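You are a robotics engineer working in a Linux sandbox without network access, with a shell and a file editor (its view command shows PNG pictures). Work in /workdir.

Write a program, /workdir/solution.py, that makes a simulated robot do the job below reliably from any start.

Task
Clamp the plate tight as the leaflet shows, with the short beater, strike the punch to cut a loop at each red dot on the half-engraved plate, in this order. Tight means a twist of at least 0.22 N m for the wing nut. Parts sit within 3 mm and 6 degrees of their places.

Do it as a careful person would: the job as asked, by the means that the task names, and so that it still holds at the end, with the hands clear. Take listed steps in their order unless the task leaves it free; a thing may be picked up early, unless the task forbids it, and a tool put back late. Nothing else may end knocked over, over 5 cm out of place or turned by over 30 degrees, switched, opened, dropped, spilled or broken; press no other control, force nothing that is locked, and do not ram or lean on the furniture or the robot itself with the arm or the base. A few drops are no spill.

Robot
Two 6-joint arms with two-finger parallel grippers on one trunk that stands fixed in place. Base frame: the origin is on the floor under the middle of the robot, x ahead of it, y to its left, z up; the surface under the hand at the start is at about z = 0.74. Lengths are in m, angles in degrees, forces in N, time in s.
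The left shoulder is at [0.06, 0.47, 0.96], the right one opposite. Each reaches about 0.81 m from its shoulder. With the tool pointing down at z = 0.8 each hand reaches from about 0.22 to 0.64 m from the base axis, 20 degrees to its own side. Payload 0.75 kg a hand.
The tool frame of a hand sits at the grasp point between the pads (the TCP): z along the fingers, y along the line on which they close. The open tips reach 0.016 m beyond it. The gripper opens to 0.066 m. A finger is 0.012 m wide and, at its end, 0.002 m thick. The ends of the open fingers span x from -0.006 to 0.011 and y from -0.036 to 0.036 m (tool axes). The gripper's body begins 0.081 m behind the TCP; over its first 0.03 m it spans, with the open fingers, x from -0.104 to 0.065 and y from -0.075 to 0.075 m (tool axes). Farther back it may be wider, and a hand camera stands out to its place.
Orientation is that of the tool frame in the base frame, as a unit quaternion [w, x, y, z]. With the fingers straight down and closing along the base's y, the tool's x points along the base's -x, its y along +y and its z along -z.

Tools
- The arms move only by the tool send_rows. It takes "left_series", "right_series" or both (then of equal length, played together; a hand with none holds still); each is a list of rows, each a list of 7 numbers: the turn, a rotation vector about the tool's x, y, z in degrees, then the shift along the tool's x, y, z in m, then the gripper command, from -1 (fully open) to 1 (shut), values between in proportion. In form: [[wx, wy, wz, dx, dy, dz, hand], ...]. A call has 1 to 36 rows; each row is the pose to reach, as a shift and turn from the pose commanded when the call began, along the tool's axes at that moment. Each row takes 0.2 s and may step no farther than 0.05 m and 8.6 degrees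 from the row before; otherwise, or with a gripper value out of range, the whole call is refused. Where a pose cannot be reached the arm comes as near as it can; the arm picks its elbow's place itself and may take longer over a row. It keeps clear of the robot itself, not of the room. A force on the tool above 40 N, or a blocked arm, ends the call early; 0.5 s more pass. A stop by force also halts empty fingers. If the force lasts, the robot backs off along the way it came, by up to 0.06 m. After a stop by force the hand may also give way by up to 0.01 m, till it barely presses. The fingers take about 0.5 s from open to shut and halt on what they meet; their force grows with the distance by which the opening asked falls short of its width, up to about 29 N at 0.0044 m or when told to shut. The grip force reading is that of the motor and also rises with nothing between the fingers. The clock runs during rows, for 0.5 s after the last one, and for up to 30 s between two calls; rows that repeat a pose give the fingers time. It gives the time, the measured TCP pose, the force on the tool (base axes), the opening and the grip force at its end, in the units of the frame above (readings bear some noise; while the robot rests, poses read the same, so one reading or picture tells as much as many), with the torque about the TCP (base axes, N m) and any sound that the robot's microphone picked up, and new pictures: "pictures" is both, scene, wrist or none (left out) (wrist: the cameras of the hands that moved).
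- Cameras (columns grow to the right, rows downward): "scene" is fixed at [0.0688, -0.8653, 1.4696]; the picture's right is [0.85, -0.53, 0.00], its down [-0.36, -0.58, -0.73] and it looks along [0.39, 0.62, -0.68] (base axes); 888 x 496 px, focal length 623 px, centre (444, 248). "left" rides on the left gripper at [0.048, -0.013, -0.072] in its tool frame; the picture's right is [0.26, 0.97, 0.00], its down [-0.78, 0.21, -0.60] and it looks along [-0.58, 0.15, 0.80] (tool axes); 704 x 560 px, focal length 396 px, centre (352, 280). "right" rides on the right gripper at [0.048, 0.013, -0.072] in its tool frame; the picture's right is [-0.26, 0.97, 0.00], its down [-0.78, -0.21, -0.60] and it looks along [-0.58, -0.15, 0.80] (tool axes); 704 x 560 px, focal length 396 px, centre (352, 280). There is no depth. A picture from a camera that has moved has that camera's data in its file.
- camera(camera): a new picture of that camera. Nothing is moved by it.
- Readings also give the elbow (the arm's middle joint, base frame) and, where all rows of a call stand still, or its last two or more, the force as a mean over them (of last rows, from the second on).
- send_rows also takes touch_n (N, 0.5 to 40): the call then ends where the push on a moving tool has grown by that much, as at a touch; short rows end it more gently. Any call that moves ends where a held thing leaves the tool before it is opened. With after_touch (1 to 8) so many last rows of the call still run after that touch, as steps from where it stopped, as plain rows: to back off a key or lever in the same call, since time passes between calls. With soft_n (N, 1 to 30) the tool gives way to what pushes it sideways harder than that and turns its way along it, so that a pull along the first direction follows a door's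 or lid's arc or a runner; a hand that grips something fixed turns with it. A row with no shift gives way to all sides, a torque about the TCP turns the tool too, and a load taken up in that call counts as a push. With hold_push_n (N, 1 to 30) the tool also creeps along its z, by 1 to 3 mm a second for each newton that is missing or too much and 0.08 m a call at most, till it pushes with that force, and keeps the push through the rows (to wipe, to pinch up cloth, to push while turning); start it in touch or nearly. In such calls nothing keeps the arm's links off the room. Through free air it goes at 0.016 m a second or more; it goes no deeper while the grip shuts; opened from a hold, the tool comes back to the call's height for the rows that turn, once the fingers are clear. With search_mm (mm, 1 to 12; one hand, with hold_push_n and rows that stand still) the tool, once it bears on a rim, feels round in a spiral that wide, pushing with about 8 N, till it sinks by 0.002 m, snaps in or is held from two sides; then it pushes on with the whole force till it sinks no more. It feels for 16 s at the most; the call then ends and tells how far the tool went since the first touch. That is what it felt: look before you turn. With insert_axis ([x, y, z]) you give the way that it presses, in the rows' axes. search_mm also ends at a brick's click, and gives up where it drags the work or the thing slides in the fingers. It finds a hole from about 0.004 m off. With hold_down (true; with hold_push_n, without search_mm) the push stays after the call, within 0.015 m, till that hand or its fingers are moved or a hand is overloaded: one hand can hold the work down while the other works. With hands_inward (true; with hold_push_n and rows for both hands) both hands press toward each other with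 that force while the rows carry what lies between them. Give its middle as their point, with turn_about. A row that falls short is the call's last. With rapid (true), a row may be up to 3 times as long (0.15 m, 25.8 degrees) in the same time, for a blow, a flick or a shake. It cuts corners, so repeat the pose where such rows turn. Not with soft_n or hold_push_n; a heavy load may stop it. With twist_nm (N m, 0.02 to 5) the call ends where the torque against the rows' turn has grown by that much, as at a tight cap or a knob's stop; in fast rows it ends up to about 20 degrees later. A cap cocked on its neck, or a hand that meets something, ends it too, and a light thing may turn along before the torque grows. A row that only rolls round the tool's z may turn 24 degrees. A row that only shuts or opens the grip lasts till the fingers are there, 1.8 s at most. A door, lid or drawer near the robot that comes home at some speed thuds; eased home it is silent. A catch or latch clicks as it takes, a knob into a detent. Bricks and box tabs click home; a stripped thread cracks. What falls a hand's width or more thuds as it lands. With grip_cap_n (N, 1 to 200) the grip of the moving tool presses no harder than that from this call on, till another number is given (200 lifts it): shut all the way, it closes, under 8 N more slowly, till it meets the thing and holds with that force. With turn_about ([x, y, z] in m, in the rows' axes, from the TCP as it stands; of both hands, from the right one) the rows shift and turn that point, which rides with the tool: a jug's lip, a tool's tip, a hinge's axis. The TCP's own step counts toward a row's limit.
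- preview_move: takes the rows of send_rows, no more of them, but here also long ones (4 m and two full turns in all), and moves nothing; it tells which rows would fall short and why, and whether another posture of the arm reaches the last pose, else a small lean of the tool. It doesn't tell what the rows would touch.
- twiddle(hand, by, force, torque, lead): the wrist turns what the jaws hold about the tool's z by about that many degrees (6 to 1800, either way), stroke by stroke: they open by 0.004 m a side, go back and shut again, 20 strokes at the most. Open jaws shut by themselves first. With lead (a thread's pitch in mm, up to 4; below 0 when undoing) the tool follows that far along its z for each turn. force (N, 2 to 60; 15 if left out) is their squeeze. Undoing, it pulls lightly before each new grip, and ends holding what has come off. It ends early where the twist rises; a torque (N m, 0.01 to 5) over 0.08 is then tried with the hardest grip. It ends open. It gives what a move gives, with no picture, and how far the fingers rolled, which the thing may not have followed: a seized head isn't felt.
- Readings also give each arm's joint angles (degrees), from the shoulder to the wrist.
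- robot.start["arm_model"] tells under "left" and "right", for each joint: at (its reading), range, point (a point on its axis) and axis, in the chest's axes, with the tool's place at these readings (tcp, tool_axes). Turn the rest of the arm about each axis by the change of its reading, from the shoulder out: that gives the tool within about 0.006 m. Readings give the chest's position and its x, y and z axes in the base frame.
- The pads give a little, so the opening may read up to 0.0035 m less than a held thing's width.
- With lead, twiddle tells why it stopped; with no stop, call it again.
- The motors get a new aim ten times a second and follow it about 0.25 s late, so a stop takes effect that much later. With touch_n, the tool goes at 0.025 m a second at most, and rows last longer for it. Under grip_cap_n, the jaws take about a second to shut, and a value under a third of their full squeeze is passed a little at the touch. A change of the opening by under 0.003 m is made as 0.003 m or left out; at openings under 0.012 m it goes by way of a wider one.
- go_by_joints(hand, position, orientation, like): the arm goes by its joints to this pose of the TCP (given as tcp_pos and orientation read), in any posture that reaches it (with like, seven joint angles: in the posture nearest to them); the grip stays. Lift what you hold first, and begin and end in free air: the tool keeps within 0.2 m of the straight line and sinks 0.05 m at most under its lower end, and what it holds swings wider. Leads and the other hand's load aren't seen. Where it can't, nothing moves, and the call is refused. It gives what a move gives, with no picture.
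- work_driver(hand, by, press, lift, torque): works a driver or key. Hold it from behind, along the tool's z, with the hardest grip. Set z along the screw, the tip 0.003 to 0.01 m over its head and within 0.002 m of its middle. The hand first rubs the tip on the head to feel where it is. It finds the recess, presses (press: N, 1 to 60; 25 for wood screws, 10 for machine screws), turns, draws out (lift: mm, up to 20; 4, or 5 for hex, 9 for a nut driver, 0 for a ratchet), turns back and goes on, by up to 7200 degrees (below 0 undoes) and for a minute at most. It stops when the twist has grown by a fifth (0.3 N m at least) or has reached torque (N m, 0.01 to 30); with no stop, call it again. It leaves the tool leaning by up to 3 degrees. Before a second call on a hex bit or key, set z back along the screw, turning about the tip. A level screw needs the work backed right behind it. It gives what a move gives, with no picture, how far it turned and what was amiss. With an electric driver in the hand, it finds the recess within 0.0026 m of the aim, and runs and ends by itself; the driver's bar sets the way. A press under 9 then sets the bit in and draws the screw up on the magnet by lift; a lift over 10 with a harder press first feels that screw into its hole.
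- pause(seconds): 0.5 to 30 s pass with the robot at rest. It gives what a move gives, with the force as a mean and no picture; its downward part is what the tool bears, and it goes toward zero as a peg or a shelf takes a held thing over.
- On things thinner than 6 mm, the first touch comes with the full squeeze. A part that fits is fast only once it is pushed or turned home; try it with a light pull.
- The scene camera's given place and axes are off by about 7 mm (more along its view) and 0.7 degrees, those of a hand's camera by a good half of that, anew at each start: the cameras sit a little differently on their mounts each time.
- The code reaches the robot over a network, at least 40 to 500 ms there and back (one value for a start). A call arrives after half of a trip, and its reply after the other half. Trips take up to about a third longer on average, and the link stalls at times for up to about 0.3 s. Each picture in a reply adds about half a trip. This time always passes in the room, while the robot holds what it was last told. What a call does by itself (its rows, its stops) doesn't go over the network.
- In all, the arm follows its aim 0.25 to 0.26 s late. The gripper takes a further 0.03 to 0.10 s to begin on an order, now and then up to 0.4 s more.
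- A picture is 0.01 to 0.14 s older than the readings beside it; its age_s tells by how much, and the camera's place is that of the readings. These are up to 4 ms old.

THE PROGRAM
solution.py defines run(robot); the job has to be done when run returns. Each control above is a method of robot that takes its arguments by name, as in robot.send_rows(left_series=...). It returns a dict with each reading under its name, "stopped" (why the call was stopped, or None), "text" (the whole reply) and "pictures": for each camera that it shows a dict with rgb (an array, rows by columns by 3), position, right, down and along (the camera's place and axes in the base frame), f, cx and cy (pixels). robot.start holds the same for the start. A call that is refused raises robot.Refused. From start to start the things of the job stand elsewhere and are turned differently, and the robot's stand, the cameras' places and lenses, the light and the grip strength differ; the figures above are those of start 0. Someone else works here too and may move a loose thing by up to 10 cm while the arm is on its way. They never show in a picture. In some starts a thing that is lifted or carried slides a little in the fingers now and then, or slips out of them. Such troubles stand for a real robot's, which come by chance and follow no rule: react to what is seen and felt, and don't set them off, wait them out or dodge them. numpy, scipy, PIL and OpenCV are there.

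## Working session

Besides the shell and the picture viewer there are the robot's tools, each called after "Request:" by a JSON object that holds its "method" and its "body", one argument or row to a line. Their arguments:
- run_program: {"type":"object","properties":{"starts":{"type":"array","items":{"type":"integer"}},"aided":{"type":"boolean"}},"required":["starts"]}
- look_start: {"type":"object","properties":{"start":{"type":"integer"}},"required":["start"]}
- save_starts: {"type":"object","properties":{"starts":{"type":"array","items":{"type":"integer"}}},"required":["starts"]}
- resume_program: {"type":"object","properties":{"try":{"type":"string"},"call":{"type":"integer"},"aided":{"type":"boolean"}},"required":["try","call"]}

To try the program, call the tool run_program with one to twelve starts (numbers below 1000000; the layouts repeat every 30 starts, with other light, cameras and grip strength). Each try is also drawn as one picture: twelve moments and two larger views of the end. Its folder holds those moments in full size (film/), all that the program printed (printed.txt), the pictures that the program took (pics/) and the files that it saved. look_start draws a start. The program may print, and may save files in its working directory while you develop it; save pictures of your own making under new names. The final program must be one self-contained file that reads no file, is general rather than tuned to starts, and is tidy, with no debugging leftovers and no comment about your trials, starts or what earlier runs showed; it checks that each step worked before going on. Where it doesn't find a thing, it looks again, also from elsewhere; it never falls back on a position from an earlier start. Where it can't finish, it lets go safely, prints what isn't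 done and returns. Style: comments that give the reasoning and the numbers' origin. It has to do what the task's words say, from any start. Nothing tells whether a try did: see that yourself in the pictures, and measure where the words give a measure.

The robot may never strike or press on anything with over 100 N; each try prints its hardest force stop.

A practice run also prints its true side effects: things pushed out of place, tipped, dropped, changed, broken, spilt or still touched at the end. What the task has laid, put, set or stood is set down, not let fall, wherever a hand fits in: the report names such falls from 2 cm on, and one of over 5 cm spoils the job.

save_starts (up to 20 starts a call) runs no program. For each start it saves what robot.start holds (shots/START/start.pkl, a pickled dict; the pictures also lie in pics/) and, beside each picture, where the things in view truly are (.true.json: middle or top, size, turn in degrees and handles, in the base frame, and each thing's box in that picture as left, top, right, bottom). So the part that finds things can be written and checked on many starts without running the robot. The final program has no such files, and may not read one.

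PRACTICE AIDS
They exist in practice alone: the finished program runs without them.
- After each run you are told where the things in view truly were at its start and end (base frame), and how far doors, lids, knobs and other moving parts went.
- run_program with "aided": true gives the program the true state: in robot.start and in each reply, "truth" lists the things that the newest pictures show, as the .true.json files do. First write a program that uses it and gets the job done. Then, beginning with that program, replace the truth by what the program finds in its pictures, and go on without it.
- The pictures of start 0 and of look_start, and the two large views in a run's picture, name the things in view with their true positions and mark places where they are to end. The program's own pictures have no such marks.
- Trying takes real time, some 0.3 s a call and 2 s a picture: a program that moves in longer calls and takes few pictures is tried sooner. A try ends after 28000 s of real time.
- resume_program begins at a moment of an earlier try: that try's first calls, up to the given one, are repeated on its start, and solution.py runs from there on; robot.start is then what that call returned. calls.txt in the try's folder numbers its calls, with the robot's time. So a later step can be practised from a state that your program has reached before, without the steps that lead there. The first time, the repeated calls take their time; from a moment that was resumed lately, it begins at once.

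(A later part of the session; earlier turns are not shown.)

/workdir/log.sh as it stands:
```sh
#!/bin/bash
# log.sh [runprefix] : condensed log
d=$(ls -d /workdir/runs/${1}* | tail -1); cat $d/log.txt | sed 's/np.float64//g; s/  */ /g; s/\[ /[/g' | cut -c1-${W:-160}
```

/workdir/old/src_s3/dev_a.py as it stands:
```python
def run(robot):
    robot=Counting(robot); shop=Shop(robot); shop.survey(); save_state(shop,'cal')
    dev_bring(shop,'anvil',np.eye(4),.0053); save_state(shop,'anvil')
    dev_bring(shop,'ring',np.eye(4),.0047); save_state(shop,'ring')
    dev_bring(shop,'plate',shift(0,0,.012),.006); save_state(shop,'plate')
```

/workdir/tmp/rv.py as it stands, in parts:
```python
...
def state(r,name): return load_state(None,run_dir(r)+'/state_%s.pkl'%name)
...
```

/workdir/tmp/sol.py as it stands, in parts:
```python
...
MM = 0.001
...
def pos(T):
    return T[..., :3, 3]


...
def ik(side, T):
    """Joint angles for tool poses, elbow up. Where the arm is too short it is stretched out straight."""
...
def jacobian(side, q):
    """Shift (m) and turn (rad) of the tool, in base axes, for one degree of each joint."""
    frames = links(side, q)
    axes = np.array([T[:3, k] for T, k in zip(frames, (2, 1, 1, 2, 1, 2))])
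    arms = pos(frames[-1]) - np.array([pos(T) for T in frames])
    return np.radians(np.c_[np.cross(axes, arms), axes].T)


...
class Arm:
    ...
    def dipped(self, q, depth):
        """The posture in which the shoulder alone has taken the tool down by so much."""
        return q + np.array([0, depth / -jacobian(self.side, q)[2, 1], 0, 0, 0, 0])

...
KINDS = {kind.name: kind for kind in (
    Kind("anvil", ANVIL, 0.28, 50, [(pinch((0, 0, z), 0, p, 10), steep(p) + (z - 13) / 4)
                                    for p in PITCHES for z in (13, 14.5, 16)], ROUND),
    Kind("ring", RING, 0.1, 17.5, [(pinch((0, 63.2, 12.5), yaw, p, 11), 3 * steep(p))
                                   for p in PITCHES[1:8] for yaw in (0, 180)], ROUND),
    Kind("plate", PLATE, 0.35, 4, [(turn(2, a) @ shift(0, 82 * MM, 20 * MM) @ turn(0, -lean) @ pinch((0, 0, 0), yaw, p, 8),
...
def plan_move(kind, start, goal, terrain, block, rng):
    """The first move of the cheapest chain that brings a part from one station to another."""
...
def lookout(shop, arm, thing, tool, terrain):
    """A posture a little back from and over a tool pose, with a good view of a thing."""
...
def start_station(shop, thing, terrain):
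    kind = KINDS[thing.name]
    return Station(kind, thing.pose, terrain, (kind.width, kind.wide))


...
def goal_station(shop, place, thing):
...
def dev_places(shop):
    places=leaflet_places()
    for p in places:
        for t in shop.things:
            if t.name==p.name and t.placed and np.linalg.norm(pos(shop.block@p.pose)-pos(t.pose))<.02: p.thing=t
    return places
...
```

```bash
cd /workdir/src; cat 60_plan.py 65_places.py
```

```text
# ----------------------------------------------------------------------------------------------
# Planning. The far side of the block is at the very end of both arms' reach, so the way a part
# is taken decides whether it can be put there; where no grip suits both ends it is set down and
# taken anew.
# ----------------------------------------------------------------------------------------------

def disc(radius):
    return cv2.getStructuringElement(cv2.MORPH_ELLIPSE, (2 * radius + 1, 2 * radius + 1))


class Terrain:
    """The height of all that stands on the table, by the millimetre.

    What is above it can also be reached from straight above, so one test covers the way in too.
    """
    CORNER, SIZE = np.array([0.1, -0.85]), np.array([900, 1700])

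    def __init__(self, things, aim=2):
        """`aim`: mm by which the hand may be off when it is lined up with care; else that is 7."""
        height = np.full(self.SIZE, TABLE, np.float32)
        for shape, T in things:
            for solid in shape.solids:
                cells = (apply(T, solid.corners)[:, :2] - self.CORNER) / MM
                low, high = (np.clip(c, 0, self.SIZE).astype(int) for c in (cells.min(0), cells.max(0) + 2))
                x, y = np.mgrid[low[0]:high[0], low[1]:high[1]] * MM + self.CORNER[:, None, None]
                top = solid.roof(T, x, y)
                if shape.hollow:
                    inside = np.hypot(x - T[0, 3], y - T[1, 3]) < shape.hollow[0] * MM
                    top[inside] = T[2, 3] + shape.hollow[1] * MM
                patch = height[low[0]:high[0], low[1]:high[1]]
                np.maximum(patch, top, out=patch)
        self.tight, self.wide = cv2.dilate(height, disc(aim)), cv2.dilate(height, disc(7))

    def gap(self, heights, T, points):
        """For each pose, how far the lowest of these points is above the ground under it."""
        gaps = []
        for first in range(0, len(T), 500):
            P = apply(T[first:first + 500].astype(np.float32), points.astype(np.float32))
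            i, j = (np.clip((P[..., k] - self.CORNER[k]) / MM + 0.5, 0, self.SIZE[k] - 1).astype(int)
                    for k in (0, 1))
            gaps.append((P[..., 2] - heights[i, j]).min(-1))
        return np.concatenate(gaps) if gaps else np.zeros(0)


FINGER_SKIN = cover(FINGER, 5 * MM)
BODY_SKIN = np.concatenate([cover(solid, 14 * MM) for solid in HAND_BODY])


def finger_points(*openings):
    return np.concatenate([apply(T, FINGER_SKIN) for opening in openings for T in both_fingers(opening)])


def pose_costs(side, T, terrain, openings, lift=0.04):
    """How awkward each tool pose is: about 0 with room all round, infinite if it cannot be had."""
    flat = T.reshape(-1, 4, 4)
    costs = np.full(len(flat), np.inf)
    # At full stretch a degree of shoulder or elbow is worth under a millimetre, which `posture` makes up for.
    spare = np.array([0, -1.3, 4, 0, 0, 0])
    room = joint_room(ik(side, flat) + spare)
    k = np.flatnonzero(room > 1.5)
    room = np.minimum(room[k], joint_room(ik(side, shift(lift * EZ) @ flat[k]) + spare) + 1)
    k, room = k[room > 1.5], room[room > 1.5]
    fingers = finger_points(*openings)
    corners = np.concatenate([solid.corners for solid in HAND_BODY])
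    for heights, points, least in ((terrain.tight, corners, 2), (terrain.tight, fingers, 0.4),
                                   (terrain.wide, BODY_SKIN, 2)):
        gap = terrain.gap(heights, flat[k], points)
        k, room, gap = (a[gap > least * MM] for a in (k, room, gap))
    costs[k] = (2 * np.exp(-room / 7) + np.exp(-gap / (6 * MM))
                + 0.8 * (terrain.gap(terrain.wide, flat[k], fingers) < 0))
    return costs.reshape(T.shape[:-2])


def pinch(point, yaw, pitch, depth):
    """Tool pose that has `point` (mm) between the pads, `depth` mm beyond the TCP."""
    return shift(np.array(point) * MM) @ pointing(yaw, pitch) @ shift(-PAD_X, 0, -depth * MM)


def settling(shape, lean=0, rest=np.eye(4)):
    """A part that is put down leaning about x rocks on its lowest edge into a rest: both poses."""
    put, settled = resting(shape, turn(0, lean) @ rest), resting(shape, rest)
    edge = shape.corners[apply(put, shape.corners)[:, 2] < 0.1 * MM].mean(0)
    return put, shift(apply(put - settled, edge[None])[0] * [1, 1, 0]) @ settled


class Kind:
    """How a sort of part is handled.

    `grips`: (tool pose in the part's frame, cost); `width`: what the fingers span in them;
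    `alike`: turns that leave it looking the same; `rests`: the ways to put it on the table;
    `play`: mm and degrees by which it may sit off the grip, along and about the tool's axes.
    """

    def __init__(self, name, shape, mass, width, grips, alike, rests=None, play=((3, 1, 3), (2, 6, 2))):
        self.name, self.shape, self.mass, self.width = name, shape, mass, width * MM
        self.grips, self.grip_costs = (np.array(column) for column in zip(*grips))
        self.alike, self.rests = np.reshape(alike, (-1, 4, 4)), rests or [settling(shape)]
        self.play = play
        self.wide = min(self.width + 14 * MM, MAX_OPENING)      # opening on the way to it
        self.loose = self.width + 5 * MM                        # opening that lets it go
        self.exact = True

    def rough(self, pose):
        """Grips for a part that no hand can take squarely: the open fingers straddle it askew,
        and turn it as they shut. That is good enough to bring it nearer."""
        foot = shift(*apply(pose, self.shape.middle[None])[0, :2], apply(pose, self.shape.corners)[:, 2].min())
        lying = inv(foot) @ pose
        closing = (lying @ self.alike[:, None] @ self.grips[::3])[..., :3, 1].reshape(-1, 3)
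        grips = []
        for yaw in range(0, 360, 6):
            askew = np.degrees(np.arccos(min(abs(closing[:, :2] @ polar(1, yaw + 90)).max(), 1)))
            grips += [(inv(lying) @ pinch((*polar(along, yaw), z), yaw, p, 15),
                       steep(p) + (askew / 45) ** 2 + (along / 12) ** 2 + (z - 5) / 3)
                      for p in PITCHES[4:] for along in (0, -5, -10) for z in (5, 6.5)]
        rough = Kind(self.name, self.shape, self.mass, 8, grips, np.eye(4), [(lying, lying)])
        rough.wide, rough.loose, rough.exact = MAX_OPENING, MAX_OPENING, False
        return rough


ROUND = turn(2, np.arange(0, 360, 7.5))
HALF_TURN = turn(2, [0, 180])
PITCHES = (-40, -30, -20, -10, 0, 10, 20, 30, 38, 44, 48, 52, 56, 60)


def steep(pitch):
    """A steep hand is the stiffest. Tipped backward, its camera looks straight down and misses the foot."""
    return (pitch / 55) ** 2 + max(-pitch, 0) / 25


KINDS = {kind.name: kind for kind in (
    Kind("anvil", ANVIL, 0.28, 50, [(pinch((0, 0, z), 0, p, 10), steep(p) + (z - 13) / 4)
                                    for p in PITCHES for z in (13, 14.5, 16)], ROUND),
    Kind("ring", RING, 0.1, 17.5, [(pinch((0, 63.2, 12.5), yaw, p, 11), 3 * steep(p))
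                                   for p in PITCHES[1:8] for yaw in (0, 180)], ROUND),
    Kind("plate", PLATE, 0.35, 4, [(turn(2, a) @ shift(0, 82 * MM, 20 * MM) @ turn(0, -lean) @ pinch((0, 0, 0), yaw, p, 8),
                                    3 * steep(p) + abs(lean - 12) / 15)
                                   for a in range(0, 360, 6) for p in (-20, 0, 20) for yaw in (0, 180)
                                   for lean in (4, 12)], np.eye(4),
         play=((0.7, 0.7, 0.05), (0.1, 0.1, 1))),   # only a short arc of its rim is seen in the hand
    Kind("post", POST, 0.08, 18, [(pinch((0, 0, z), 0, p, d), steep(p) + (z - 27) / 20 + (d - 6) / 12)
                                  for p in PITCHES for z, d in ((27, 6), (33, 9), (36, 12))], ROUND),
    Kind("strap", STRAP, 0.05, 18, [(pinch((x, 0, z), 0, p, 11), steep(p) + (x / 25) ** 2 + (z - 7) / 5)
                                    for p in PITCHES for x in (-26, -18, -9, 0, 9, 18) for z in (7, 8.5)], HALF_TURN),
    Kind("nut", NUT, 0.03, 41, [(pinch((0, 0, 18), 90, p, d), (d - 7) / 8)
                                for p in range(-115, 116, 5) for d in (7, 13, 15)], HALF_TURN,
         [settling(NUT, a) for a in (0, 20, -20, 28, -28)] + 2 * [settling(NUT, 0, turn(0, 110))]),
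)}


class Station:
    """A place where a part is taken or put: for each arm and grip, the best way to hold it there."""

    def __init__(self, kind, poses, terrain, openings, slack=None):
        """`poses`: the part's poses that will do; `slack`: what each costs beyond the rest."""
        self.poses = (np.reshape(poses, (-1, 1, 4, 4)) @ kind.alike).reshape(-1, 4, 4)
        tools = self.poses[None] @ kind.grips[:, None]
        costs = np.array([pose_costs(side, tools, terrain, openings) for side in SIDES])
        costs += 0.5 * (angle_between(tools[..., :3, 2], -EZ) / 55) ** 2
        if slack is not None:
            costs += np.repeat(slack, len(kind.alike))
        self.choice, self.costs = costs.argmin(-1), costs.min(-1)
        self.least = (self.costs + kind.grip_costs).min()
        self.settle = None                      # on the table: how the part moves once it is let go


class Move:
    """One arm takes a part at one pose and puts it at another, in one grip."""

    def __init__(self, kind, first, second):
        costs = first.costs + second.costs + kind.grip_costs
        best = np.unravel_index(np.argmin(costs), costs.shape)
        self.cost, self.side, self.grip = costs[best], SIDES[best[0]], kind.grips[best[1]]
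        self.start, self.end = first.poses[first.choice[best]], second.poses[second.choice[best]]
        self.kind, self.settle = kind, second.settle


def parking_stations(kind, terrain, block, rng):
    """Random free patches of the table, each as a place to put a part and a place to take it from."""
    room = int(kind.shape.radius / MM) + 16     # a finger still fits beside its neighbours
    patch = disc(room) > 0
    for _ in range(20000):
        spot = rng.uniform((worktop(block)[0, 0] + room * MM, -0.48), (0.6, 0.45))
        if rng.random() < 0.4:
            spot[1] = rng.normal(0, 0.12)       # both arms reach the middle
        i, j = ((spot - terrain.CORNER) / MM).astype(int)
        heights = terrain.tight[i - room:i + room + 1, j - room:j + room + 1]
        if heights.shape == patch.shape and heights[patch].max() < TABLE + MM:
            site = shift(*spot, TABLE) @ turn(2, rng.uniform(0, 360))
            put, settled = site @ np.array(kind.rests[rng.integers(len(kind.rests))])
            station = Station(kind, put, terrain, (kind.width, kind.loose))
            station.settle, station.settled = settled @ inv(put), settled
            if np.isfinite(station.least):
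                yield station


REGRASP = 2.5                                   # cost of setting a part down on the way


def plan_move(kind, start, goal, terrain, block, rng):
    """The first move of the cheapest chain that brings a part from one station to another."""
    best = Move(kind, start, goal)
    cost, stops = best.cost, []
    for put in parking_stations(kind, terrain, block, rng):
        if cost < start.least + goal.least + REGRASP + 0.03 * len(stops) or len(stops) >= 250:
            break
        put.again = Station(kind, put.settled, terrain, (kind.width, kind.wide))
        put.reach, put.rest = Move(kind, start, put), Move(kind, put.again, goal).cost + REGRASP
        chains = [(put, put.rest)]
        for other in stops:
            chains += [(a, (a.again.costs + b.costs + kind.grip_costs).min() + REGRASP + b.rest)
                       for a, b in ((put, other), (other, put))]
        for first, rest in chains:
            if first.reach.cost + rest < cost:
                best, cost = first.reach, first.reach.cost + rest
        stops.append(put)
    best.total, best.searched = cost, len(stops)
    return best if np.isfinite(cost) else None


def plan_fetch(kind, pose, terrain, with_part, block, rng):
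    """A move in a rough grip that brings a part to a patch where the right or left hand has it easy."""
    kind = kind.rough(pose)
    start = Station(kind, pose, with_part, (kind.wide,))
    if not np.isfinite(start.least):
        return None
    # Only the best few grips are tried at the patches.
    keep = np.argsort((start.costs + kind.grip_costs).min(0))[:12]
    kind.grips, kind.grip_costs = kind.grips[keep], kind.grip_costs[keep]
    start = Station(kind, pose, with_part, (kind.wide,))
    moves = []
    for put in itertools.islice(parking_stations(kind, terrain, block, rng), 80):
        move = Move(kind, start, put)
        reach = np.linalg.norm((pos(move.end) - SHOULDER[move.side])[:2])
        move.cost += (3 * np.linalg.norm(pos(move.end) - pos(pose)) + 20 * max(reach - 0.5, 0)
                      + abs(heading((move.end @ inv(pose))[:3, 0])) / 200)
        moves.append(move)
    best = min(moves, key=lambda move: move.cost, default=None)
    return best if best and np.isfinite(best.cost) else None


# ----------------------------------------------------------------------------------------------
# The clamp as the leaflet shows it, in the block's frame and in the leaflet's order. Of three
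# like parts the far one comes first, while the hand can still lean over the near places.
# ----------------------------------------------------------------------------------------------

class Place:
    """Where a part belongs. `entry`: how many mm over that it meets the rim or stud that guides it;
    nothing guides the plate."""

    def __init__(self, name, station, radius, height, entry):
        self.name, self.entry = name, entry * MM
        self.pose = turn(2, station) @ shift(radius * MM, 0, height * MM)
        self.thing = None

    def choices(self):
        """The poses in which the part may be brought, and what each costs."""
        if self.name == "nut":
            return self.pose @ turn(2, np.arange(0, 180, 7.5)), None
        if self.name == "post":
            # The far one is reached only with the stud between the fingers and the hand close over
            # the plate's rim. Half way in it is guided enough to be let go.
            rises, spins = np.repeat([0, 2.5, 5], 3), np.tile([0, 2.5, 5], 3)
            return self.pose @ shift(0, 0, rises * MM) @ turn(2, spins), rises / 8
        return self.pose, None

    def met_by(self, pose):
        """Whether a part at this pose is in place, by two thirds of the 3 mm and 6 degrees allowed."""
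        off = inv(self.pose) @ pose
        period = {"plate": 360, "strap": 180}.get(self.name)
        slanted = min(angle_between(off[:3, 2], [EZ, -EZ]))
        dbg("met", self.name, pos(off) * 1e3, slanted, heading(off[:3, 0]))
        if self.name == "nut":                  # it hangs loosely on its stud as yet
            return np.linalg.norm(pos(off)) < 4 * MM and slanted < 10
        return (np.linalg.norm(pos(off)) < 2.2 * MM and slanted < 4
                and not (period and abs(wrap(heading(off[:3, 0]), period)) > 4))


STRAP_TOP, NUT_LOOSE = 52, 59.3                 # mm; a nut slides down its stud that far by itself


def leaflet_places():
    return ([Place("anvil", 0, 0, 0, 5.3), Place("ring", 0, 0, 0, 4.7), Place("plate", 0, 0, 12, 0)]
            + [Place("post", a, SOCKET_CIRCLE, 0, SOCKET_HEIGHT) for a in STATIONS]
            + [Place("strap", a, STUD_CIRCLE, 40, STUD_HEIGHT - 40) for a in STATIONS]
            + [Place("nut", a, STUD_CIRCLE, NUT_LOOSE + 1, STUD_HEIGHT - NUT_LOOSE - 1) for a in STATIONS])
```

```bash
cd /workdir/src; cat 70_shop.py 75_handle.py
```

```text
# ----------------------------------------------------------------------------------------------
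# The workplace: what stands where, and safe ways between postures
# ----------------------------------------------------------------------------------------------

PARKED = np.array([0, -25, 115, 0, 80, 0.0])    # folded back, high over the arm's own side
# Swing of the hand from the way it reaches, pitch, lean and distance of the views of the block.
CALIBRATION_VIEWS = [(-20, -5, 0, 0.4), (-58, 5, 10, 0.29), (68, -10, -20, 0.25), (-12, 15, -10, 0.21),
                     (-95, -15, 15, 0.23)]
# Middles of the views of the table (y towards the arm's own side); they overlap by half.
SWEEP = [(0.66, 0.14), (0.68, 0.33), (0.62, 0.52), (0.42, 0.54), (0.42, 0.38), (0.4, 0.2)]


class Thing:
    def __init__(self, name, shape, pose):
        self.name, self.shape, self.pose = name, shape, pose
        self.placed = False

    @property
    def middle(self):
        return apply(self.pose, self.shape.middle[None])[0]


class Shop:
    def __init__(self, robot):
        self.arms = {side: Arm(robot, side) for side in SIDES}
        self.calibration = Calibration(self.arms)
        self.things = []
        self.rng = np.random.default_rng(0)

    @property
    def block(self):
        return self.calibration.block

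    def standing(self, *without):
        block = [] if self.block is None else [(BLOCK, self.block)]
        return block + [(t.shape, t.pose) for t in self.things if t not in without]

    def terrain(self, *without):
        return Terrain(self.standing(*without))

    def solids(self, near, *without, block=True):
        """What may hide something near a point from a hand camera."""
        return [(solid, T) for shape, T in self.standing(*without)[not block:] for solid in shape.solids
                if np.linalg.norm(apply(T, shape.middle[None])[0] - near) < shape.radius + 0.25]

    def park(self, arm):
        if abs(arm.q - PARKED).max() > 5:
            self.travel(arm, PARKED)

    def travel(self, arm, goal, terrain=None, load=np.zeros((0, 3)), **options):
        """Goes up, across and down to a posture, no higher than is needed to clear everything.

        `load`: points of what the hand holds, in the tool frame.
        """
        for other in self.arms.values():
            if other is not arm and not other.busy and abs(goal - PARKED).max() > 5:
                self.park(other)
        terrain = terrain or self.terrain()
        skin = np.r_[BODY_SKIN, finger_points(arm.opening)[::5], load]
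        start, end = arm.tool, fk(arm.side, goal)
        best, best_gap = None, -np.inf
        for height in TABLE + np.array([0, 0.08, 0.11, 0.14, 0.17, 0.21, 0.26, 0.32]):
            up, down = (shift(max(height - T[2, 3], 0) * EZ) @ T for T in (start, end))
            first = arm.line(start, up, 0.04) if height > start[2, 3] else [arm.q]
            last = [goal]
            for k in range(int(np.ceil((down[2, 3] - end[2, 3]) / 0.04))):
                last.insert(0, posture(arm.side, shift(min(0.04 * k + 0.04, height - end[2, 3]) * EZ) @ end, last[0]))
            across = fk(arm.side, np.linspace(first[-1], last[0], 40))
            gap = terrain.gap(terrain.wide, across, skin).min()
            if gap > best_gap:
                best, best_gap = first + last, gap
            if gap > 0.02:
                break
        if best_gap < 0:
            raise Failed("there is no clear way for the arm")
        arm.follow(best, 0.03 if len(load) else 0.044, **options)

    # -- looking about --

    def peek(self, arm, target, distance, swing=0.0, pitch=-15, lean=0.0):
        """A view of a point from some distance, with the hand swung round by so many degrees."""
        outward = unit((target - SHOULDER[arm.side]) * [1, 1, 0])
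        T = viewpoint(arm, target, distance, heading(outward) + swing, pitch, lean)
        terrain = self.terrain()
        skin = np.r_[BODY_SKIN, finger_points(MAX_OPENING)[::5]]
        # What is too far for a view from above is looked at more and more from the side.
        for tip in range(0, 70, 3):
            tipped = about(target, twist(np.r_[0, 0, 0, np.radians(tip) * np.cross(outward, EZ)])) @ T
            if joint_room(ik(arm.side, tipped)) > 3 and terrain.gap(terrain.wide, tipped[None], skin)[0] > 0.03:
                self.travel(arm, ik(arm.side, tipped), terrain)
                return [arm.look()]
        return []

    def calibrate(self, arm):
        """Looks at the block from postures that differ in every joint, till five views agree."""
        views, sighted, side = [], 0, np.sign(-SHOULDER[arm.side][1])
        for k, (swing, pitch, lean, distance) in enumerate(2 * CALIBRATION_VIEWS):
            known = self.block is not None
            target = pos(self.block) if known else np.array([0.47, 0, BLOCK_TOP])
            for view in self.peek(arm, target, distance + 0.01 * k, side * (swing + 4 * k), pitch, side * lean):
                views.append(view)
                fit = spot_block(view, target if known else None)
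                if fit:
                    self.calibration.add(view, fit)
                    sighted += 1
            if sighted >= 5 or (sighted == 4 and k >= 4):
                break
        if sighted < 3:
            raise Failed(f"the {arm.side} camera does not find the block")
        mount = spot_fingers(views)
        if mount:
            self.calibration.mounts[arm.side] = mount
            self.calibration.solve()
        return views

    def sweep(self, arm, swing=0.0):
        """Views that cover an arm's half of the table; shut fingers hide less of them."""
        arm.open_to(0)
        side = np.sign(SHOULDER[arm.side][1])
        return [view for x, y in SWEEP for view in self.peek(arm, np.array([x, side * y, TABLE]), 0.34, swing)]

    def nearest_arm(self, point):
        return self.arms["left" if point[1] > 0 else "right"]

    def find(self, name, count, views, near=None):
        """Poses of things not yet known. Doubtful ones get a closer look, missing ones a wider search."""
        for attempt in range(6):
            close = near is not None and attempt < 3
            area = worktop(self.block)
            if close:
                area = np.clip([near[:2] - 0.16, near[:2] + 0.16], *area)
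            fits = search(views, name, self.standing(), count, area)
            doubtful = [fit for fit in fits if fit.match < (0.48 if attempt else 0.6)]
            dbg("find", name, attempt, [round(f.match, 2) for f in fits])
            if len(fits) == count and not doubtful:
                return [fit.pose for fit in fits]
            swing = (70, -70, 0)[attempt % 3]
            for fit in doubtful:
                views += self.peek(self.nearest_arm(pos(fit.pose)), pos(fit.pose), 0.2, swing, 0)
            if close:
                views += self.peek(self.nearest_arm(near), near, 0.33, swing)
            elif len(fits) < count or attempt % 2:
                for arm in self.arms.values():
                    views += self.sweep(arm, swing)
        raise Failed(f"a {name} was not found")

    def survey(self):
        """Calibrates both arms and finds everything on the table."""
        for arm in self.arms.values():
            arm.sync(PARKED)
        views = []
        for arm in reversed(self.arms.values()):
            own = self.calibrate(arm)
            own += self.sweep(arm)
            arm.table_colour = table_colour(own, self.block)
            views += own
        for view in views:
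            view.locate()
        leaflet = spot_leaflet(views, self.block)
        if leaflet is not None:
            self.things.append(Thing("leaflet", LEAFLET, leaflet))
        for name, look in LOOKS.items():
            self.things += [Thing(name, look.shape, T) for T in self.find(name, look.count, views)]
            if name == "stand":
                self.things.append(Thing("punch", PUNCH, self.things[-1].pose @ shift(0, 0, PUNCH_IN_STAND)))

    def find_again(self, thing):
        """Looks for a thing that was moved or has slipped away, first round where it was."""
        near, arm = thing.middle, self.nearest_arm(thing.middle)
        self.things.remove(thing)
        arm.open_to(0)
        thing.pose = self.find(thing.name, 1, self.peek(arm, near, 0.33), near)[0]
        self.things.append(thing)


# ----------------------------------------------------------------------------------------------
# Taking and putting. The hand's camera sees both the part and its place, so what is corrected
# is the gap between the two, in which the arm's own errors cancel.
# ----------------------------------------------------------------------------------------------

def visible_share(arm, tool, shape, T, others=()):
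    """The share of a shape's edges that the hand's camera would see from a tool pose."""
    view = copy.copy(arm.view)
    view.tool, view.camera, view.opening = tool, tool @ arm.mount, MAX_OPENING
    points = apply(T, outline(view, shape, T, 12)[0])
    return (view.inside(view.project(points), 15) & ~view.hidden(points, others)).mean()


def lookout(shop, arm, thing, tool, terrain):
    """A posture a little back from and over a tool pose, with a good view of a thing."""
    best, best_score = None, -np.inf
    skin = np.r_[BODY_SKIN, finger_points(MAX_OPENING)]
    others, top = shop.solids(thing.middle, thing), apply(thing.pose, thing.shape.corners)[:, 2].max()
    for back in (0, 0.025, 0.05, 0.08):
        for up in (0.02, 0.04, 0.07, 0.1):
            q = posture(arm.side, shift(up * EZ) @ tool @ shift(0, 0, -back), ik(arm.side, tool))
            T = fk(arm.side, q)
            # The hand stays above the thing's top, in case it has been moved under it.
            if terrain.gap(terrain.wide, T[None], skin)[0] > 4 * MM and apply(T, skin)[:, 2].min() > top + 3 * MM:
                score = visible_share(arm, T, thing.shape, thing.pose, others) - 2 * (back + up)
                if score > best_score:
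                    best, best_score = q, score
    if best is None:
        raise Failed(f"there is no room to look at the {thing.name}")
    return best


def refit(shop, views, thing, stray=6, reaches=(22, 14, 8, 5, 3, 3)):
    """Fits a thing that stands on a level top to new views of it."""
    spin = 0.01 if thing.name in ("anvil", "ring", "post", "stand") else stray
    return fit_shape(views, thing.shape, thing.pose, freedom([stray, stray, 1.5], [0.5, 0.5, spin]),
                     reaches, shop.solids(thing.middle, thing))


class Hold:
    """A thing in a hand. `grip` is the tool's pose in the thing's frame."""

    def __init__(self, shop, arm, thing, kind, grip):
        self.shop, self.arm, self.thing, self.kind, self.grip = shop, arm, thing, kind, grip
        self.skin = np.concatenate([cover(solid, 8 * MM) for solid in thing.shape.solids])

    @property
    def pose(self):
        return self.arm.tool @ inv(self.grip)

    def check(self):
        if self.arm.opening < self.kind.width * 0.6 - 2 * MM:
            raise Lost(f"the {self.thing.name} is not in the hand")

    def measure(self, view):
        """Sees how the thing sits in the fingers: it can slide along the pads and pivot between them."""
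        self.check()
        guess = view.tool @ inv(self.grip)
        # The fit turns the thing about its own origin, so the pivot between the pads is moved there.
        A = np.eye(6)
        A[:3, 3:] = np.cross(np.eye(3), pos(view.tool) - pos(guess)).T * -1
        prior = freedom(*self.kind.play, view.tool)
        fit = fit_shape([view], self.thing.shape, guess, A.T @ prior @ A, (24, 16, 10, 6, 4, 3, 3))
        if fit.match > 0.45:
            self.grip = inv(fit.pose) @ view.tool
        return fit

    def carry(self, pose):
        """Takes the thing to a pose in free air."""
        goal = posture(self.arm.side, pose @ self.grip, self.arm.q, pos(inv(self.grip)))
        self.shop.travel(self.arm, goal, self.shop.terrain(self.thing), apply(inv(self.grip), self.skin))
        self.check()

    def line_up(self, pose, height, tolerance=0.6 * MM):
        return self.arm.line_up(pose @ self.grip, height, pos(inv(self.grip)), tolerance)

    def above(self, pose):
        """How far the thing is over a pose, where the fingers hold it."""
        return self.arm.tool[2, 3] - (pose @ self.grip)[2, 3]

    def release(self, rise=0.04):
        arm = self.arm
        self.thing.pose = self.pose
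        arm.load = 0.0
        arm.relax()
        arm.set_grip(self.kind.loose)
        arm.hold = None
        arm.rise(rise)


def take(shop, thing, move):
    """Takes a thing as planned, after a last look at it. If that upsets the plan, it gives None."""
    arm, kind, terrain = shop.arms[move.side], move.kind, shop.terrain()
    tool = move.start @ move.grip
    arm.open_to(MAX_OPENING)
    shop.travel(arm, lookout(shop, arm, thing, tool, terrain), terrain)
    view = arm.look()
    fit = refit(shop, [view], thing)
    dbg("take", thing, view, fit)
    if fit.match < 0.45:
        raise Lost(f"the {thing.name} is not where it was")
    change = fit.pose @ inv(thing.pose)
    thing.pose = change @ move.start
    if np.linalg.norm(pos(change @ tool) - pos(tool)) > 7 * MM or abs(heading(change[:3, 0])) > 8:
        return None
    tool = change @ tool
    above = shift(0.03 * EZ) @ tool
    arm.open_to(kind.wide)
    hover = arm.dipped(posture(arm.side, tool, arm.q), -7 * MM)
    arm.follow(arm.line(arm.tool, above) + arm.line(above, fk(arm.side, hover)), 0.012)
    arm.follow([arm.line_up(tool, 7 * MM, tolerance=1.2 * MM)], 0.004)
    dbg("at", untwist(arm.tool @ inv(tool))[3:] * 57, (pos(arm.tool) - pos(tool)) * 1e3)
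    arm.set_grip(0)
    arm.hold = Hold(shop, arm, thing, kind, inv(thing.pose) @ arm.tool)
    dbg("width", arm.opening)
    arm.hold.check()
    arm.load = kind.mass
    arm.rise(0.03, 0.01)
    arm.hold.check()
    return arm.hold


def set_down(hold, move):
    """Puts a thing on the table."""
    arm, thing = hold.arm, hold.thing
    hold.carry(shift(0.02 * EZ) @ move.end)
    if hold.kind.exact:
        view = arm.look()
        fit = hold.measure(view)
        dbg("held", hold.thing, view, fit)
    arm.drive(arm.q, [arm.dipped(hold.line_up(move.end, 8 * MM, 3 * MM), 2.5 * MM)], 0.003)
    dbg("down", hold.above(move.end) * 1e3)
    hold.release()
    thing.pose = shift((pos(thing.pose) - pos(move.end)) * [1, 1, 0]) @ move.settle @ move.end
    if not hold.kind.exact:
        hold.shop.find_again(thing)


def align(hold, goal, entry):
    """Brings a thing just over its place (block frame) by sight. Gives that place as this arm sees it,
    and the posture in which the thing enters it."""
    shop, arm, thing = hold.shop, hold.arm, hold.thing
    site, spread = shop.block, inv(freedom([2.5] * 3, [0.5] * 3))
    hold.carry(shift((entry + 0.03) * EZ) @ site @ goal)
    for k in range(4):
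        view = arm.look()
        held = hold.measure(view)
        others = shop.solids(hold.pose[:3, 3], thing, block=False) + [(s, hold.pose) for s in thing.shape.solids]
        fit = fit_shape([view], BLOCK_CLOSE, site, inv(spread), (12, 8, 5, 3, 3), others)
        if fit.match > 0.45:
            site, spread = fit.pose, inv(fit.information)
        spread = spread + inv(freedom([0.4] * 3, [0.1] * 3))
        before = arm.q
        landing = hold.line_up(shift(max(entry - MM, 0) * EZ) @ site @ goal, (7 if entry else 11) * MM)
        dbg("align", thing, view, held, fit, pos(inv(shop.block) @ site) * 1e3, pos(inv(hold.grip)) * 1e3)
        if k and abs(arm.q - before).max() < 0.6:
            break
    return site @ goal, landing


def press_to(hold, seat, depth):
    """Pushes a thing down till it is no more than `depth` over its seat, feeling round if it catches."""
    for radius in (1.5, 2.5, 3.5, 4.5):
        dbg("press", hold.above(seat) * 1e3, depth * 1e3, hold.arm.force, (pos(hold.pose) - pos(seat))[:2] * 1e3)
        if hold.above(seat) < depth:
            return True
        hold.arm.stir(radius * MM)
    return hold.above(seat) < depth


def insert(hold, goal, entry):
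    """Puts a thing into its place; `entry` is the height over that at which it could catch on a rim."""
    arm = hold.arm
    for attempt in range(4):
        seat, landing = align(hold, goal, entry)
        # 5 mm of overtravel press with 5 to 15 N, depending on the arm's reach.
        arm.drive(arm.q, [arm.dipped(landing, np.clip(entry, 2.5 * MM, 5 * MM))], 0.003)
        entered = not entry or press_to(hold, seat, max(entry - 2.8 * MM, 2.2 * MM))
        while entry and entered and hold.above(seat) > 1.2 * MM:
            before = hold.above(seat)
            down = min(before + 3 * MM, 8 * MM)
            arm.drive(arm.q, arm.line(arm.tool, shift(0, 0, -down) @ arm.tool, 0.004), 0.003)
            entered = press_to(hold, seat, max(before - 2 * MM, 2.8 * MM))
            if before < 3.5 * MM:
                break
        if entered:
            dbg("seat", hold.above(seat) * 1e3, arm.force)
            return hold.release()
        arm.rise(entry + 0.01 - hold.above(seat), 0.006)
    raise Failed(f"the {hold.thing.name} does not go into its place")


def inspect(shop, arm, thing, play):
    """Sees how a thing sits on the block, by fitting both to the same views; gives its pose there.

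    `play`: mm by which its place lets it stray sideways.
    """
    arm.open_to(MAX_OPENING)
    pose, seen = thing.pose, 0
    prior = freedom([play, play, 3], [3, 3, 5 if LOOKS[thing.name].period else 0.01])
    for swing in (None, 0, 60, -60):
        for view in [arm.look()] if swing is None else shop.peek(arm, thing.middle, 0.2, swing, 10):
            site = fit_shape([view], BLOCK_CLOSE, shop.block, freedom([2] * 3, [0.4] * 3), (10, 7, 5, 3, 3),
                             shop.solids(thing.middle, block=False))
            error = site.pose @ inv(shop.block) if site.match > 0.4 else np.eye(4)
            fit = fit_shape([view], thing.shape, error @ pose, prior, (14, 9, 6, 4, 3, 3), shop.solids(thing.middle, thing))
            spread = np.sqrt(np.diag(inv(fit.information)))
            dbg("inspect", thing, view, fit, site, spread * ([1e3] * 3 + [57] * 3))
            if fit.match > 0.45:
                pose, prior, seen = inv(error) @ fit.pose, fit.information, seen + 1
                if spread[:3].max() < 1.1 * MM and spread[5] < np.radians(2):
                    thing.pose = pose
                    return inv(shop.block) @ pose
    if seen < 2:
        raise Lost(f"the {thing.name} is not seen in its place")
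    thing.pose = pose
    return inv(shop.block) @ pose
```

```bash
cd /workdir/src; cat 78_build.py dev_util.py dev_a.py dev_b.py
```

```text
# ----------------------------------------------------------------------------------------------
# Putting the clamp together
# ----------------------------------------------------------------------------------------------

def recover(shop, trouble):
    """After a stop or a slip: gets the hands free and clear."""
    note("trouble:", trouble)
    dbg("TROUBLE", trouble)
    for arm in shop.arms.values():
        if arm.hold:
            arm.hold.thing.pose = arm.hold.pose
            arm.hold, arm.load = None, 0.0
            arm.rise(0.03)


def start_station(shop, thing, terrain):
    kind = KINDS[thing.name]
    return Station(kind, thing.pose, terrain, (kind.width, kind.wide))


def fetch(shop, thing):
    """Brings a part that is too far or too cramped for a square grip to an easier spot."""
    move = plan_fetch(KINDS[thing.name], thing.pose, shop.terrain(thing), shop.terrain(), shop.block, shop.rng)
    if move is None:
        return False
    dbg("fetch", thing, move.side, move.cost, pos(move.start), pos(move.end))
    hold = take(shop, thing, move)
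    if hold:
        set_down(hold, move)
    return True


def fetch_early(shop, places):
    """Fetches the parts that the finished clamp would shut off, while the block is still bare."""
    clamp = [(KINDS[place.name].shape, shop.block @ place.pose) for place in places]
    for thing in [t for t in shop.things if t.name in ("post", "strap", "nut")]:
        for attempt in range(3):
            if start_station(shop, thing, Terrain(shop.standing(thing) + clamp)).least < 3:
                break
            try:
                if not fetch(shop, thing):
                    break
            except (Lost, Stopped) as trouble:
                recover(shop, trouble)
                shop.find_again(thing)


def goal_station(shop, place, thing):
    kind, (poses, slack) = KINDS[place.name], place.choices()
    for aim in (1, 0):                          # parts are put by sight, and may brush a stud if need be
        goal = Station(kind, shop.block @ poses, Terrain(shop.standing(thing), aim), (kind.width, kind.loose), slack)
        if np.isfinite(goal.least):
            return goal
    raise Failed(f"no hand reaches the place of a {place.name}")


def fit_part(shop, place):
    """Brings a part into its place and sees that it sits there."""
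    kind = KINDS[place.name]
    spare = [t for t in shop.things if t.name == place.name and not t.placed]
    goal = goal_station(shop, place, spare[0])
    starts = [start_station(shop, t, shop.terrain(t)) for t in spare]
    thing = spare[np.argmin([min(Move(kind, start, goal).cost, start.least + 10) for start in starts])]
    for attempt in range(14):
        try:
            terrain = shop.terrain(thing)
            start = start_station(shop, thing, terrain)
            move = np.isfinite(start.least) and plan_move(kind, start, goal_station(shop, place, thing), terrain, shop.block, shop.rng)
            if not move:
                if not fetch(shop, thing):
                    raise Failed(f"no hand can take a {thing.name}")
                continue
            dbg("plan", thing, move.side, move.settle is None, move.cost, move.total, move.searched,
                int(angle_between((move.start @ move.grip)[:3, 2], -EZ)), int(angle_between((move.end @ move.grip)[:3, 2], -EZ)))
            hold = take(shop, thing, move)
            if hold and move.settle is not None:
                set_down(hold, move)
            elif hold:
                end = inv(shop.block) @ move.end
                insert(hold, end, place.entry + place.pose[2, 3] - end[2, 3])
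                thing.pose = shift(0, 0, place.pose[2, 3] - end[2, 3]) @ move.end
                if place.met_by(inspect(shop, hold.arm, thing, 0.8 if place.entry else 3)):
                    place.thing, thing.placed = thing, True
                    return
        except (Lost, Stopped) as trouble:
            recover(shop, trouble)
            shop.find_again(thing)
    raise Failed(f"a {place.name} does not stay in its place")


import pickle
np.set_printoptions(linewidth=200, suppress=True, precision=2)
def draw(view, things, scale=1, crop=None, size=None):
    """things: list of (shape, T). returns BGR image"""
    im = np.clip(view.image, 0, 255).astype(np.uint8)[:, :, ::-1].copy()
    o = np.zeros(2)
    if crop is not None:
        c = view.project(np.asarray(crop[0], float)[None])[0]; w = int(crop[1] * view.f / np.linalg.norm(crop[0] - pos(view.camera)))
        o = np.clip(np.round(c - w), -5000, 5000); M = np.float32([[1, 0, -o[0]], [0, 1, -o[1]]]); im = cv2.warpAffine(im, M, (2 * w, 2 * w))
        scale = (size or 400) / (2 * w)
    im = cv2.resize(im, None, fx=scale, fy=scale, interpolation=cv2.INTER_CUBIC if scale > 1 else cv2.INTER_AREA)
    for shape, T in things:
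        P, n, c = outline(view, shape, T, 4.0)
        if not len(P): continue
        W = apply(T, P); hid = view.hidden(W)
        for uv, h in zip(view.project(W), hid):
            x = ((uv - o + .5) * scale - .5) * 16
            if abs(x).max() < 1e6: cv2.circle(im, (int(x[0]), int(x[1])), 14, (0, 0, 255) if h else (0, 255, 0), -1, cv2.LINE_AA, 4)
    return im
def mont(ims, cols, scale=1.0):
    ims = [cv2.resize(i, None, fx=scale, fy=scale, interpolation=cv2.INTER_AREA) for i in ims]
    h = max(i.shape[0] for i in ims); w = max(i.shape[1] for i in ims); rows = (len(ims) + cols - 1) // cols
    M = np.zeros((rows * h, cols * w, 3), np.uint8)
    for k, i in enumerate(ims): M[k // cols * h:k // cols * h + i.shape[0], k % cols * w:k % cols * w + i.shape[1]] = i
    return M
class FakeArm:
    pass
def pack(v):
    return dict(side=v.arm.side, motors=v.motors, opening=v.opening, rgb=v.rgb, f=v.f, c=v.centre, offsets=v.arm.offsets.copy(), mount=v.arm.mount.copy())
def unpack(d, cal=None):
    a = FakeArm(); a.side, a.motors, a.opening = d['side'], d['motors'], d['opening']
    a.offsets, a.mount = (d['offsets'], d['mount']) if cal is None else cal[d['side']]
    return View(a, dict(rgb=d['rgb'], f=d['f'], cx=d['c'][0] + .5, cy=d['c'][1] + .5))
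_vinit = View.__init__
def _init(self, arm, picture):
    _vinit(self, arm, picture); self.rgb = picture['rgb']
View.__init__ = _init
NAMES={'round anvil':('anvil',ANVIL),'leather ring':('ring',RING),'half-engraved plate':('plate',PLATE),'heel post':('post',POST),'clamp strap':('strap',STRAP),'wing nut':('nut',NUT),'short beater':('beater',BEATER),'teal punch':('punch',PUNCH),'punch stand':('stand',STAND),'leaflet':('leaflet',LEAFLET)}
def truth_pose(t):
    n,sh=NAMES[t['name']]
    return n,sh,shift(t['centre'])@turn(2,t['yaw']+(90 if n in('plate','leaflet') else 0))@turn(0,t['tilt'] if n!='punch' else 0)@shift(-sh.middle)
DBG={'n':0,'calls':0}
class Counting:
    def __init__(s,r): s.r=r
    def __getattr__(s,n):
        a=getattr(s.r,n)
        if n in('send_rows','go_by_joints','camera','pause','twiddle','preview_move'):
            def f(**k):
                DBG['calls']+=1; r=a(**k); DBG['t']=r.get('time_s',0) if isinstance(r,dict) else 0; return r
            return f
        return a
def dbg(tag,*a):
    out=[tag]; view=None; th=None; things=[]
    for x in a:
        if isinstance(x,View): view=x
        elif isinstance(x,Thing): th=x; out.append(x.name)
        elif isinstance(x,Fit):
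            out.append('m%.2f/%d'%(x.match,x.count)); things.append((BLOCK if things or th is None else th.shape,x.pose))
            if len(things)==1 and th is not None and tag=='take': out.append(str(((pos(x.pose)-pos(th.pose))*1e3).round(1)))
        elif isinstance(x,float): out.append('%.4g'%x)
        else: out.append(str(x))
    if view is not None:
        DBG['n']+=1; out.append('#%d'%DBG['n']); cv2.imwrite('d%03d.jpg'%DBG['n'],draw(view,things),[1,88])
    LOG(' '.join(out))
def LOG(s):
    with open('log.txt','a') as f: f.write('[%d %.0fs] %s\n'%(DBG['calls'],DBG.get('t',0),s))
def save_state(shop,name):
    rs=[(a,a.robot) for a in shop.arms.values()]
    for a,r in rs: a.robot=None
    import io
    pickle.dump((shop_state(shop),dict(DBG)),open('state_%s.pkl'%name,'wb'))
    for a,r in rs: a.robot=r
    LOG('STATE %s at call %d'%(name,DBG['calls']))
def shop_state(shop):
    arms={s:{k:v for k,v in a.__dict__.items() if k not in('view','reply','robot','hold')} for s,a in shop.arms.items()}
    c=shop.calibration
    return dict(arms=arms,views={s:pack(a.view) for s,a in shop.arms.items()},cal={k:v for k,v in c.__dict__.items() if k!='arms'},things=[(t.name,t.pose,t.placed) for t in shop.things])
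SHAPES={n:s for n,s in NAMES.values()}
def load_state(robot,path):
    st,d=pickle.load(open(path,'rb')); DBG.update(d); shop=Shop.__new__(Shop); shop.arms={}
    for s,v in st['arms'].items():
        a=Arm.__new__(Arm); a.__dict__.update(v); a.robot=robot; a.hold=None; a.view=unpack(st['views'][s]); a.view.arm=a; shop.arms[s]=a
    shop.calibration=Calibration(shop.arms); shop.calibration.__dict__.update(st['cal']); shop.rng=np.random.default_rng(0); shop.things=[]
    for n,T,p in st['things']:
        t=Thing(n,SHAPES[n],T); t.placed=p; shop.things.append(t)
    return shop
def dev_places(shop):
    places=leaflet_places()
    for p in places:
        for t in shop.things:
            if t.name==p.name and t.placed and np.linalg.norm(pos(shop.block@p.pose)-pos(t.pose))<.02: p.thing=t
    return places
def tru(shop,a,name,near=None):
    out=[]
    for t in a.reply.get('truth',[]):
        if NAMES.get(t['name'],[0])[0]==name and (near is None or np.linalg.norm(t['centre']-near)<.04):
            out.append('%s y%s t%s'%((apply(inv(shop.block),np.array([t['centre']]))[0]*1e3).round(1),t['yaw'],t['tilt']))
    return ' '.join(out)
def run(robot):
    robot=Counting(robot); shop=Shop(robot); shop.survey(); save_state(shop,'cal')
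    places=leaflet_places(); fetch_early(shop,places)
    for k,p in enumerate(places):
        fit_part(shop,p); save_state(shop,'p%d'%k)
def run(robot):
    robot=Counting(robot); shop=load_state(robot,'/workdir/runs/028_start1/state_p1.pkl')
    places=dev_places(shop)
    for k,p in enumerate(places):
        if p.thing is None: fit_part(shop,p); save_state(shop,'p%d'%k)
```

```bash
cd /workdir; W=170 ./log.sh 031 | sed -n '/STATE p8/,$p' | head -50; ls runs/031_start1 | head -30; sed -n 360,380p runs/031_start1/calls.txt | cut -c1-260; cat tmp/rv.py
```

```text
[333 759s] STATE p8 at call 333
[333 759s] plan nut right True 2.376 2.376 0 45 65
[335 768s] take nut m0.87/109 [2. 0.4 2. ] #57
[336 770s] line_up 0 0.9513
[337 772s] at [-0.33 -0.37 0.05] [0.72 1.21 0.63]
[338 773s] width 0.0407
[345 791s] line_up 3 0.4403
[345 791s] align nut m0.91/98 m0.69/13 [1.24 1.72 0.42] [-11.93 0.25 23.04] #58
[348 795s] line_up 1 0.408
[348 795s] align nut m0.84/98 m0.99/70 [0.94 1.01 0.72] [-11.76 0.26 22.88] #59
[351 800s] line_up 1 0.6914
[351 800s] align nut m0.83/99 m1.00/60 [0.95 1.1 0.35] [-11.7 0.23 22.77] #60
[352 802s] press 9.806 5.3 [-5.5 -4.7 6.9] [-0.15 0.84]
[353 805s] press 4.695 5.3 [-3.7 -2.3 3.1] [-0.2 -0.01]
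[354 806s] press 4.254 2.8 [-18.1 -13. 10. ] [0.3 0.54]
[355 810s] press 3.321 2.8 [-11.7 -7.7 7.1] [0.62 1.26]
[356 813s] press 0.6116 2.8 [-9.7 -6.5 6.1] [0.26 1.82]
[356 813s] seat 0.6116 [-9.7 -6.5 6.1]
[360 819s] inspect nut m0.79/85 m0.92/86 [0.27 0.36 1. 0.88 1.07 0.76] #61
[360 819s] met nut [-0.02 -0.3 -0.81] 0.6047 157.1
[360 819s] STATE p9 at call 360
[360 819s] plan nut right True 2.356 2.356 0 34 75
[363 836s] take nut m0.93/86 [1. -0.3 0.3] #62
[372 862s] line_up 7 29.47
[373 865s] at [3.43 0.42 3.56] [2.76 17.52 80.47]
[374 867s] width 0
[374 867s] TROUBLE the nut is not in the hand
[377 876s] find nut 0 [(1.0)]
[377 876s] plan nut right True 2.358 2.358 0 34 75
[379 889s] take nut m0.94/78 [-0.4 -1.2 0.1] #63
[388 919s] line_up 7 23.92
[389 923s] at [3.29 1.37 8.29] [-0.89 26.54 77.2 ]
[390 925s] width 0
[390 925s] TROUBLE the nut is not in the hand
[393 934s] find nut 0 [(0.97)]
[393 934s] plan nut right True 2.359 2.359 0 34 75
[395 947s] take nut m0.95/76 [-0.7 -0.9 0.2] #64
[404 980s] line_up 7 24.62
[405 984s] at [1.08 2.12 11.44] [-1.91 28.26 77.06]
[406 986s] width 0
[406 986s] TROUBLE the nut is not in the hand
[409 995s] find nut 0 [(1.0)]
[409 995s] plan nut right True 2.358 2.358 0 35 75
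[411 1008s] take nut m0.93/76 [-0.9 -1.1 0.1] #65
[420 1042s] line_up 7 24.39
[421 1046s] at [1.1 2.91 13.37] [-3.81 32.42 74.54]
[422 1048s] width 0
[422 1048s] TROUBLE the nut is not in the hand
[425 1057s] find nut 0 [(1.0)]
[425 1057s] plan nut right True 2.356 2.356 0 35 75
calls.txt
d010.jpg
d011.jpg
d012.jpg
d013.jpg
d014.jpg
d015.jpg
d016.jpg
d017.jpg
d018.jpg
d019.jpg
d020.jpg
d021.jpg
d022.jpg
d023.jpg
d024.jpg
d025.jpg
d026.jpg
d027.jpg
d028.jpg
d029.jpg
d030.jpg
d031.jpg
d032.jpg
d033.jpg
d034.jpg
d035.jpg
d036.jpg
d037.jpg
d038.jpg
360 818.7 s send_rows
361 832.8 s send_rows
362 835.3 s send_rows
363 836.4 s send_rows
364 838.1 s send_rows
365 840.6 s send_rows
366 843.5 s send_rows
367 846.0 s send_rows
368 849.1 s send_rows
369 852.2 s send_rows
370 855.2 s send_rows
371 858.3 s send_rows
372 861.5 s send_rows
373 865.3 s send_rows
374 867.2 s send_rows
375 869.4 s send_rows
376 875.0 s send_rows
377 876.0 s send_rows
378 887.6 s send_rows
379 888.6 s send_rows
380 892.3 s send_rows
from sol import *
import glob,json,sys,os
def run_dir(r): 
    r=str(r); return glob.glob('/workdir/runs/%03d_start'%int(r.split(':')[0])+(r.split(':')[1] if ':' in r else '*'))[0]
def state(r,name): return load_state(None,run_dir(r)+'/state_%s.pkl'%name)
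def pics(r): return sorted(f[:-5] for f in glob.glob(run_dir(r)+'/pics/*.json') if 'scene' not in f and 'true' not in f)
def pic_view(shop,f,opening=.066):
    j=json.load(open(f+'.json')); side=f.split('_')[-1]; a=shop.arms[side]
    C=shift(j['position']); C[:3,:3]=Rotation.from_matrix(np.array([j[k] for k in('right','down','along')]).T).as_matrix()
    a.motors=ik(side,C@inv(a.nominal_mount)); a.opening=opening; j['rgb']=cv2.imread(f+'.png')[:,:,::-1]
    return View(a,j)
```

```bash
cd /workdir; ls runs/031_start1/film runs/031_start1/*.png runs/031_start1/*.txt; cat > tmp/b1.py <<'E'
from rv import *
shop=state(31,'p9'); places=dev_places(shop)
place=[p for p in places if p.thing is None][0]
kind=KINDS['nut']
spare=[t for t in shop.things if t.name=='nut' and not t.placed]
for thing in spare:
    terrain=shop.terrain(thing); start=start_station(shop,thing,terrain)
    mv=plan_move(kind,start,goal_station(shop,place,thing),terrain,shop.block,shop.rng)
    tool=mv.start@mv.grip; q=ik(mv.side,tool); print(pos(thing.pose),mv.side,mv.cost,q,pos(tool))
    arm=shop.arms[mv.side]
    print(jacobian(mv.side,q)*1e3)
    print(lookout(shop,arm,thing,tool,shop.terrain()))
    print(arm.dipped(q,-7*MM))
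E
cd tmp; python3 b1.py
```

```text
runs/031_start1/calls.txt
runs/031_start1/film.png
runs/031_start1/log.txt
runs/031_start1/printed.txt

runs/031_start1/film:
00_220s.png
01_259s.png
02_329s.png
03_397s.png
04_468s.png
05_591s.png
06_694s.png
07_858s.png
08_1006s.png
09_1195s.png
10_1475s.png
11_1702s.png
[ 0.32 -0.25  0.75] right 2.3559374537670084 [ 64.16  25.62 136.34 -77.68  34.71 -31.75] [ 0.29 -0.24  0.76]
[[ -3.93  -1.55  -3.42  -1.19   2.     0.  ]
 [  4.06  -3.21  -7.05  -1.48  -2.3   -0.  ]
 [  0.    -5.31  -2.11  -0.6    1.7    0.  ]
 [  0.   -15.71 -15.71   2.36 -10.42   9.8 ]
 [  0.     7.61   7.61   4.87 -12.97  -2.05]
 [ 17.45   0.     0.   -16.59  -5.28 -14.3 ]]
[ 64.16  17.08 136.97 -67.24  37.11 -44.62]
[ 64.16  24.3  136.34 -77.68  34.71 -31.75]
[ 0.31 -0.17  0.75] right 0.8656764479311172 [ 52.32  33.86 102.65  -2.07  48.24 -17.43] [ 0.31 -0.15  0.76]
[[ -5.56  -2.14  -4.45  -2.1   -2.06   0.  ]
 [  4.41  -2.78  -5.76   1.54  -2.8    0.  ]
 [  0.    -7.1   -3.32  -0.06   0.29   0.  ]
 [  0.   -13.81 -13.81   7.34 -14.08  -0.51]
 [  0.    10.67  10.67   9.51  10.3   -1.42]
 [ 17.45   0.     0.   -12.66  -0.43 -17.39]]
[ 52.32  28.68 102.19  -1.91  53.87 -17.68]
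[ 52.32  32.87 102.65  -2.07  48.24 -17.43]
```

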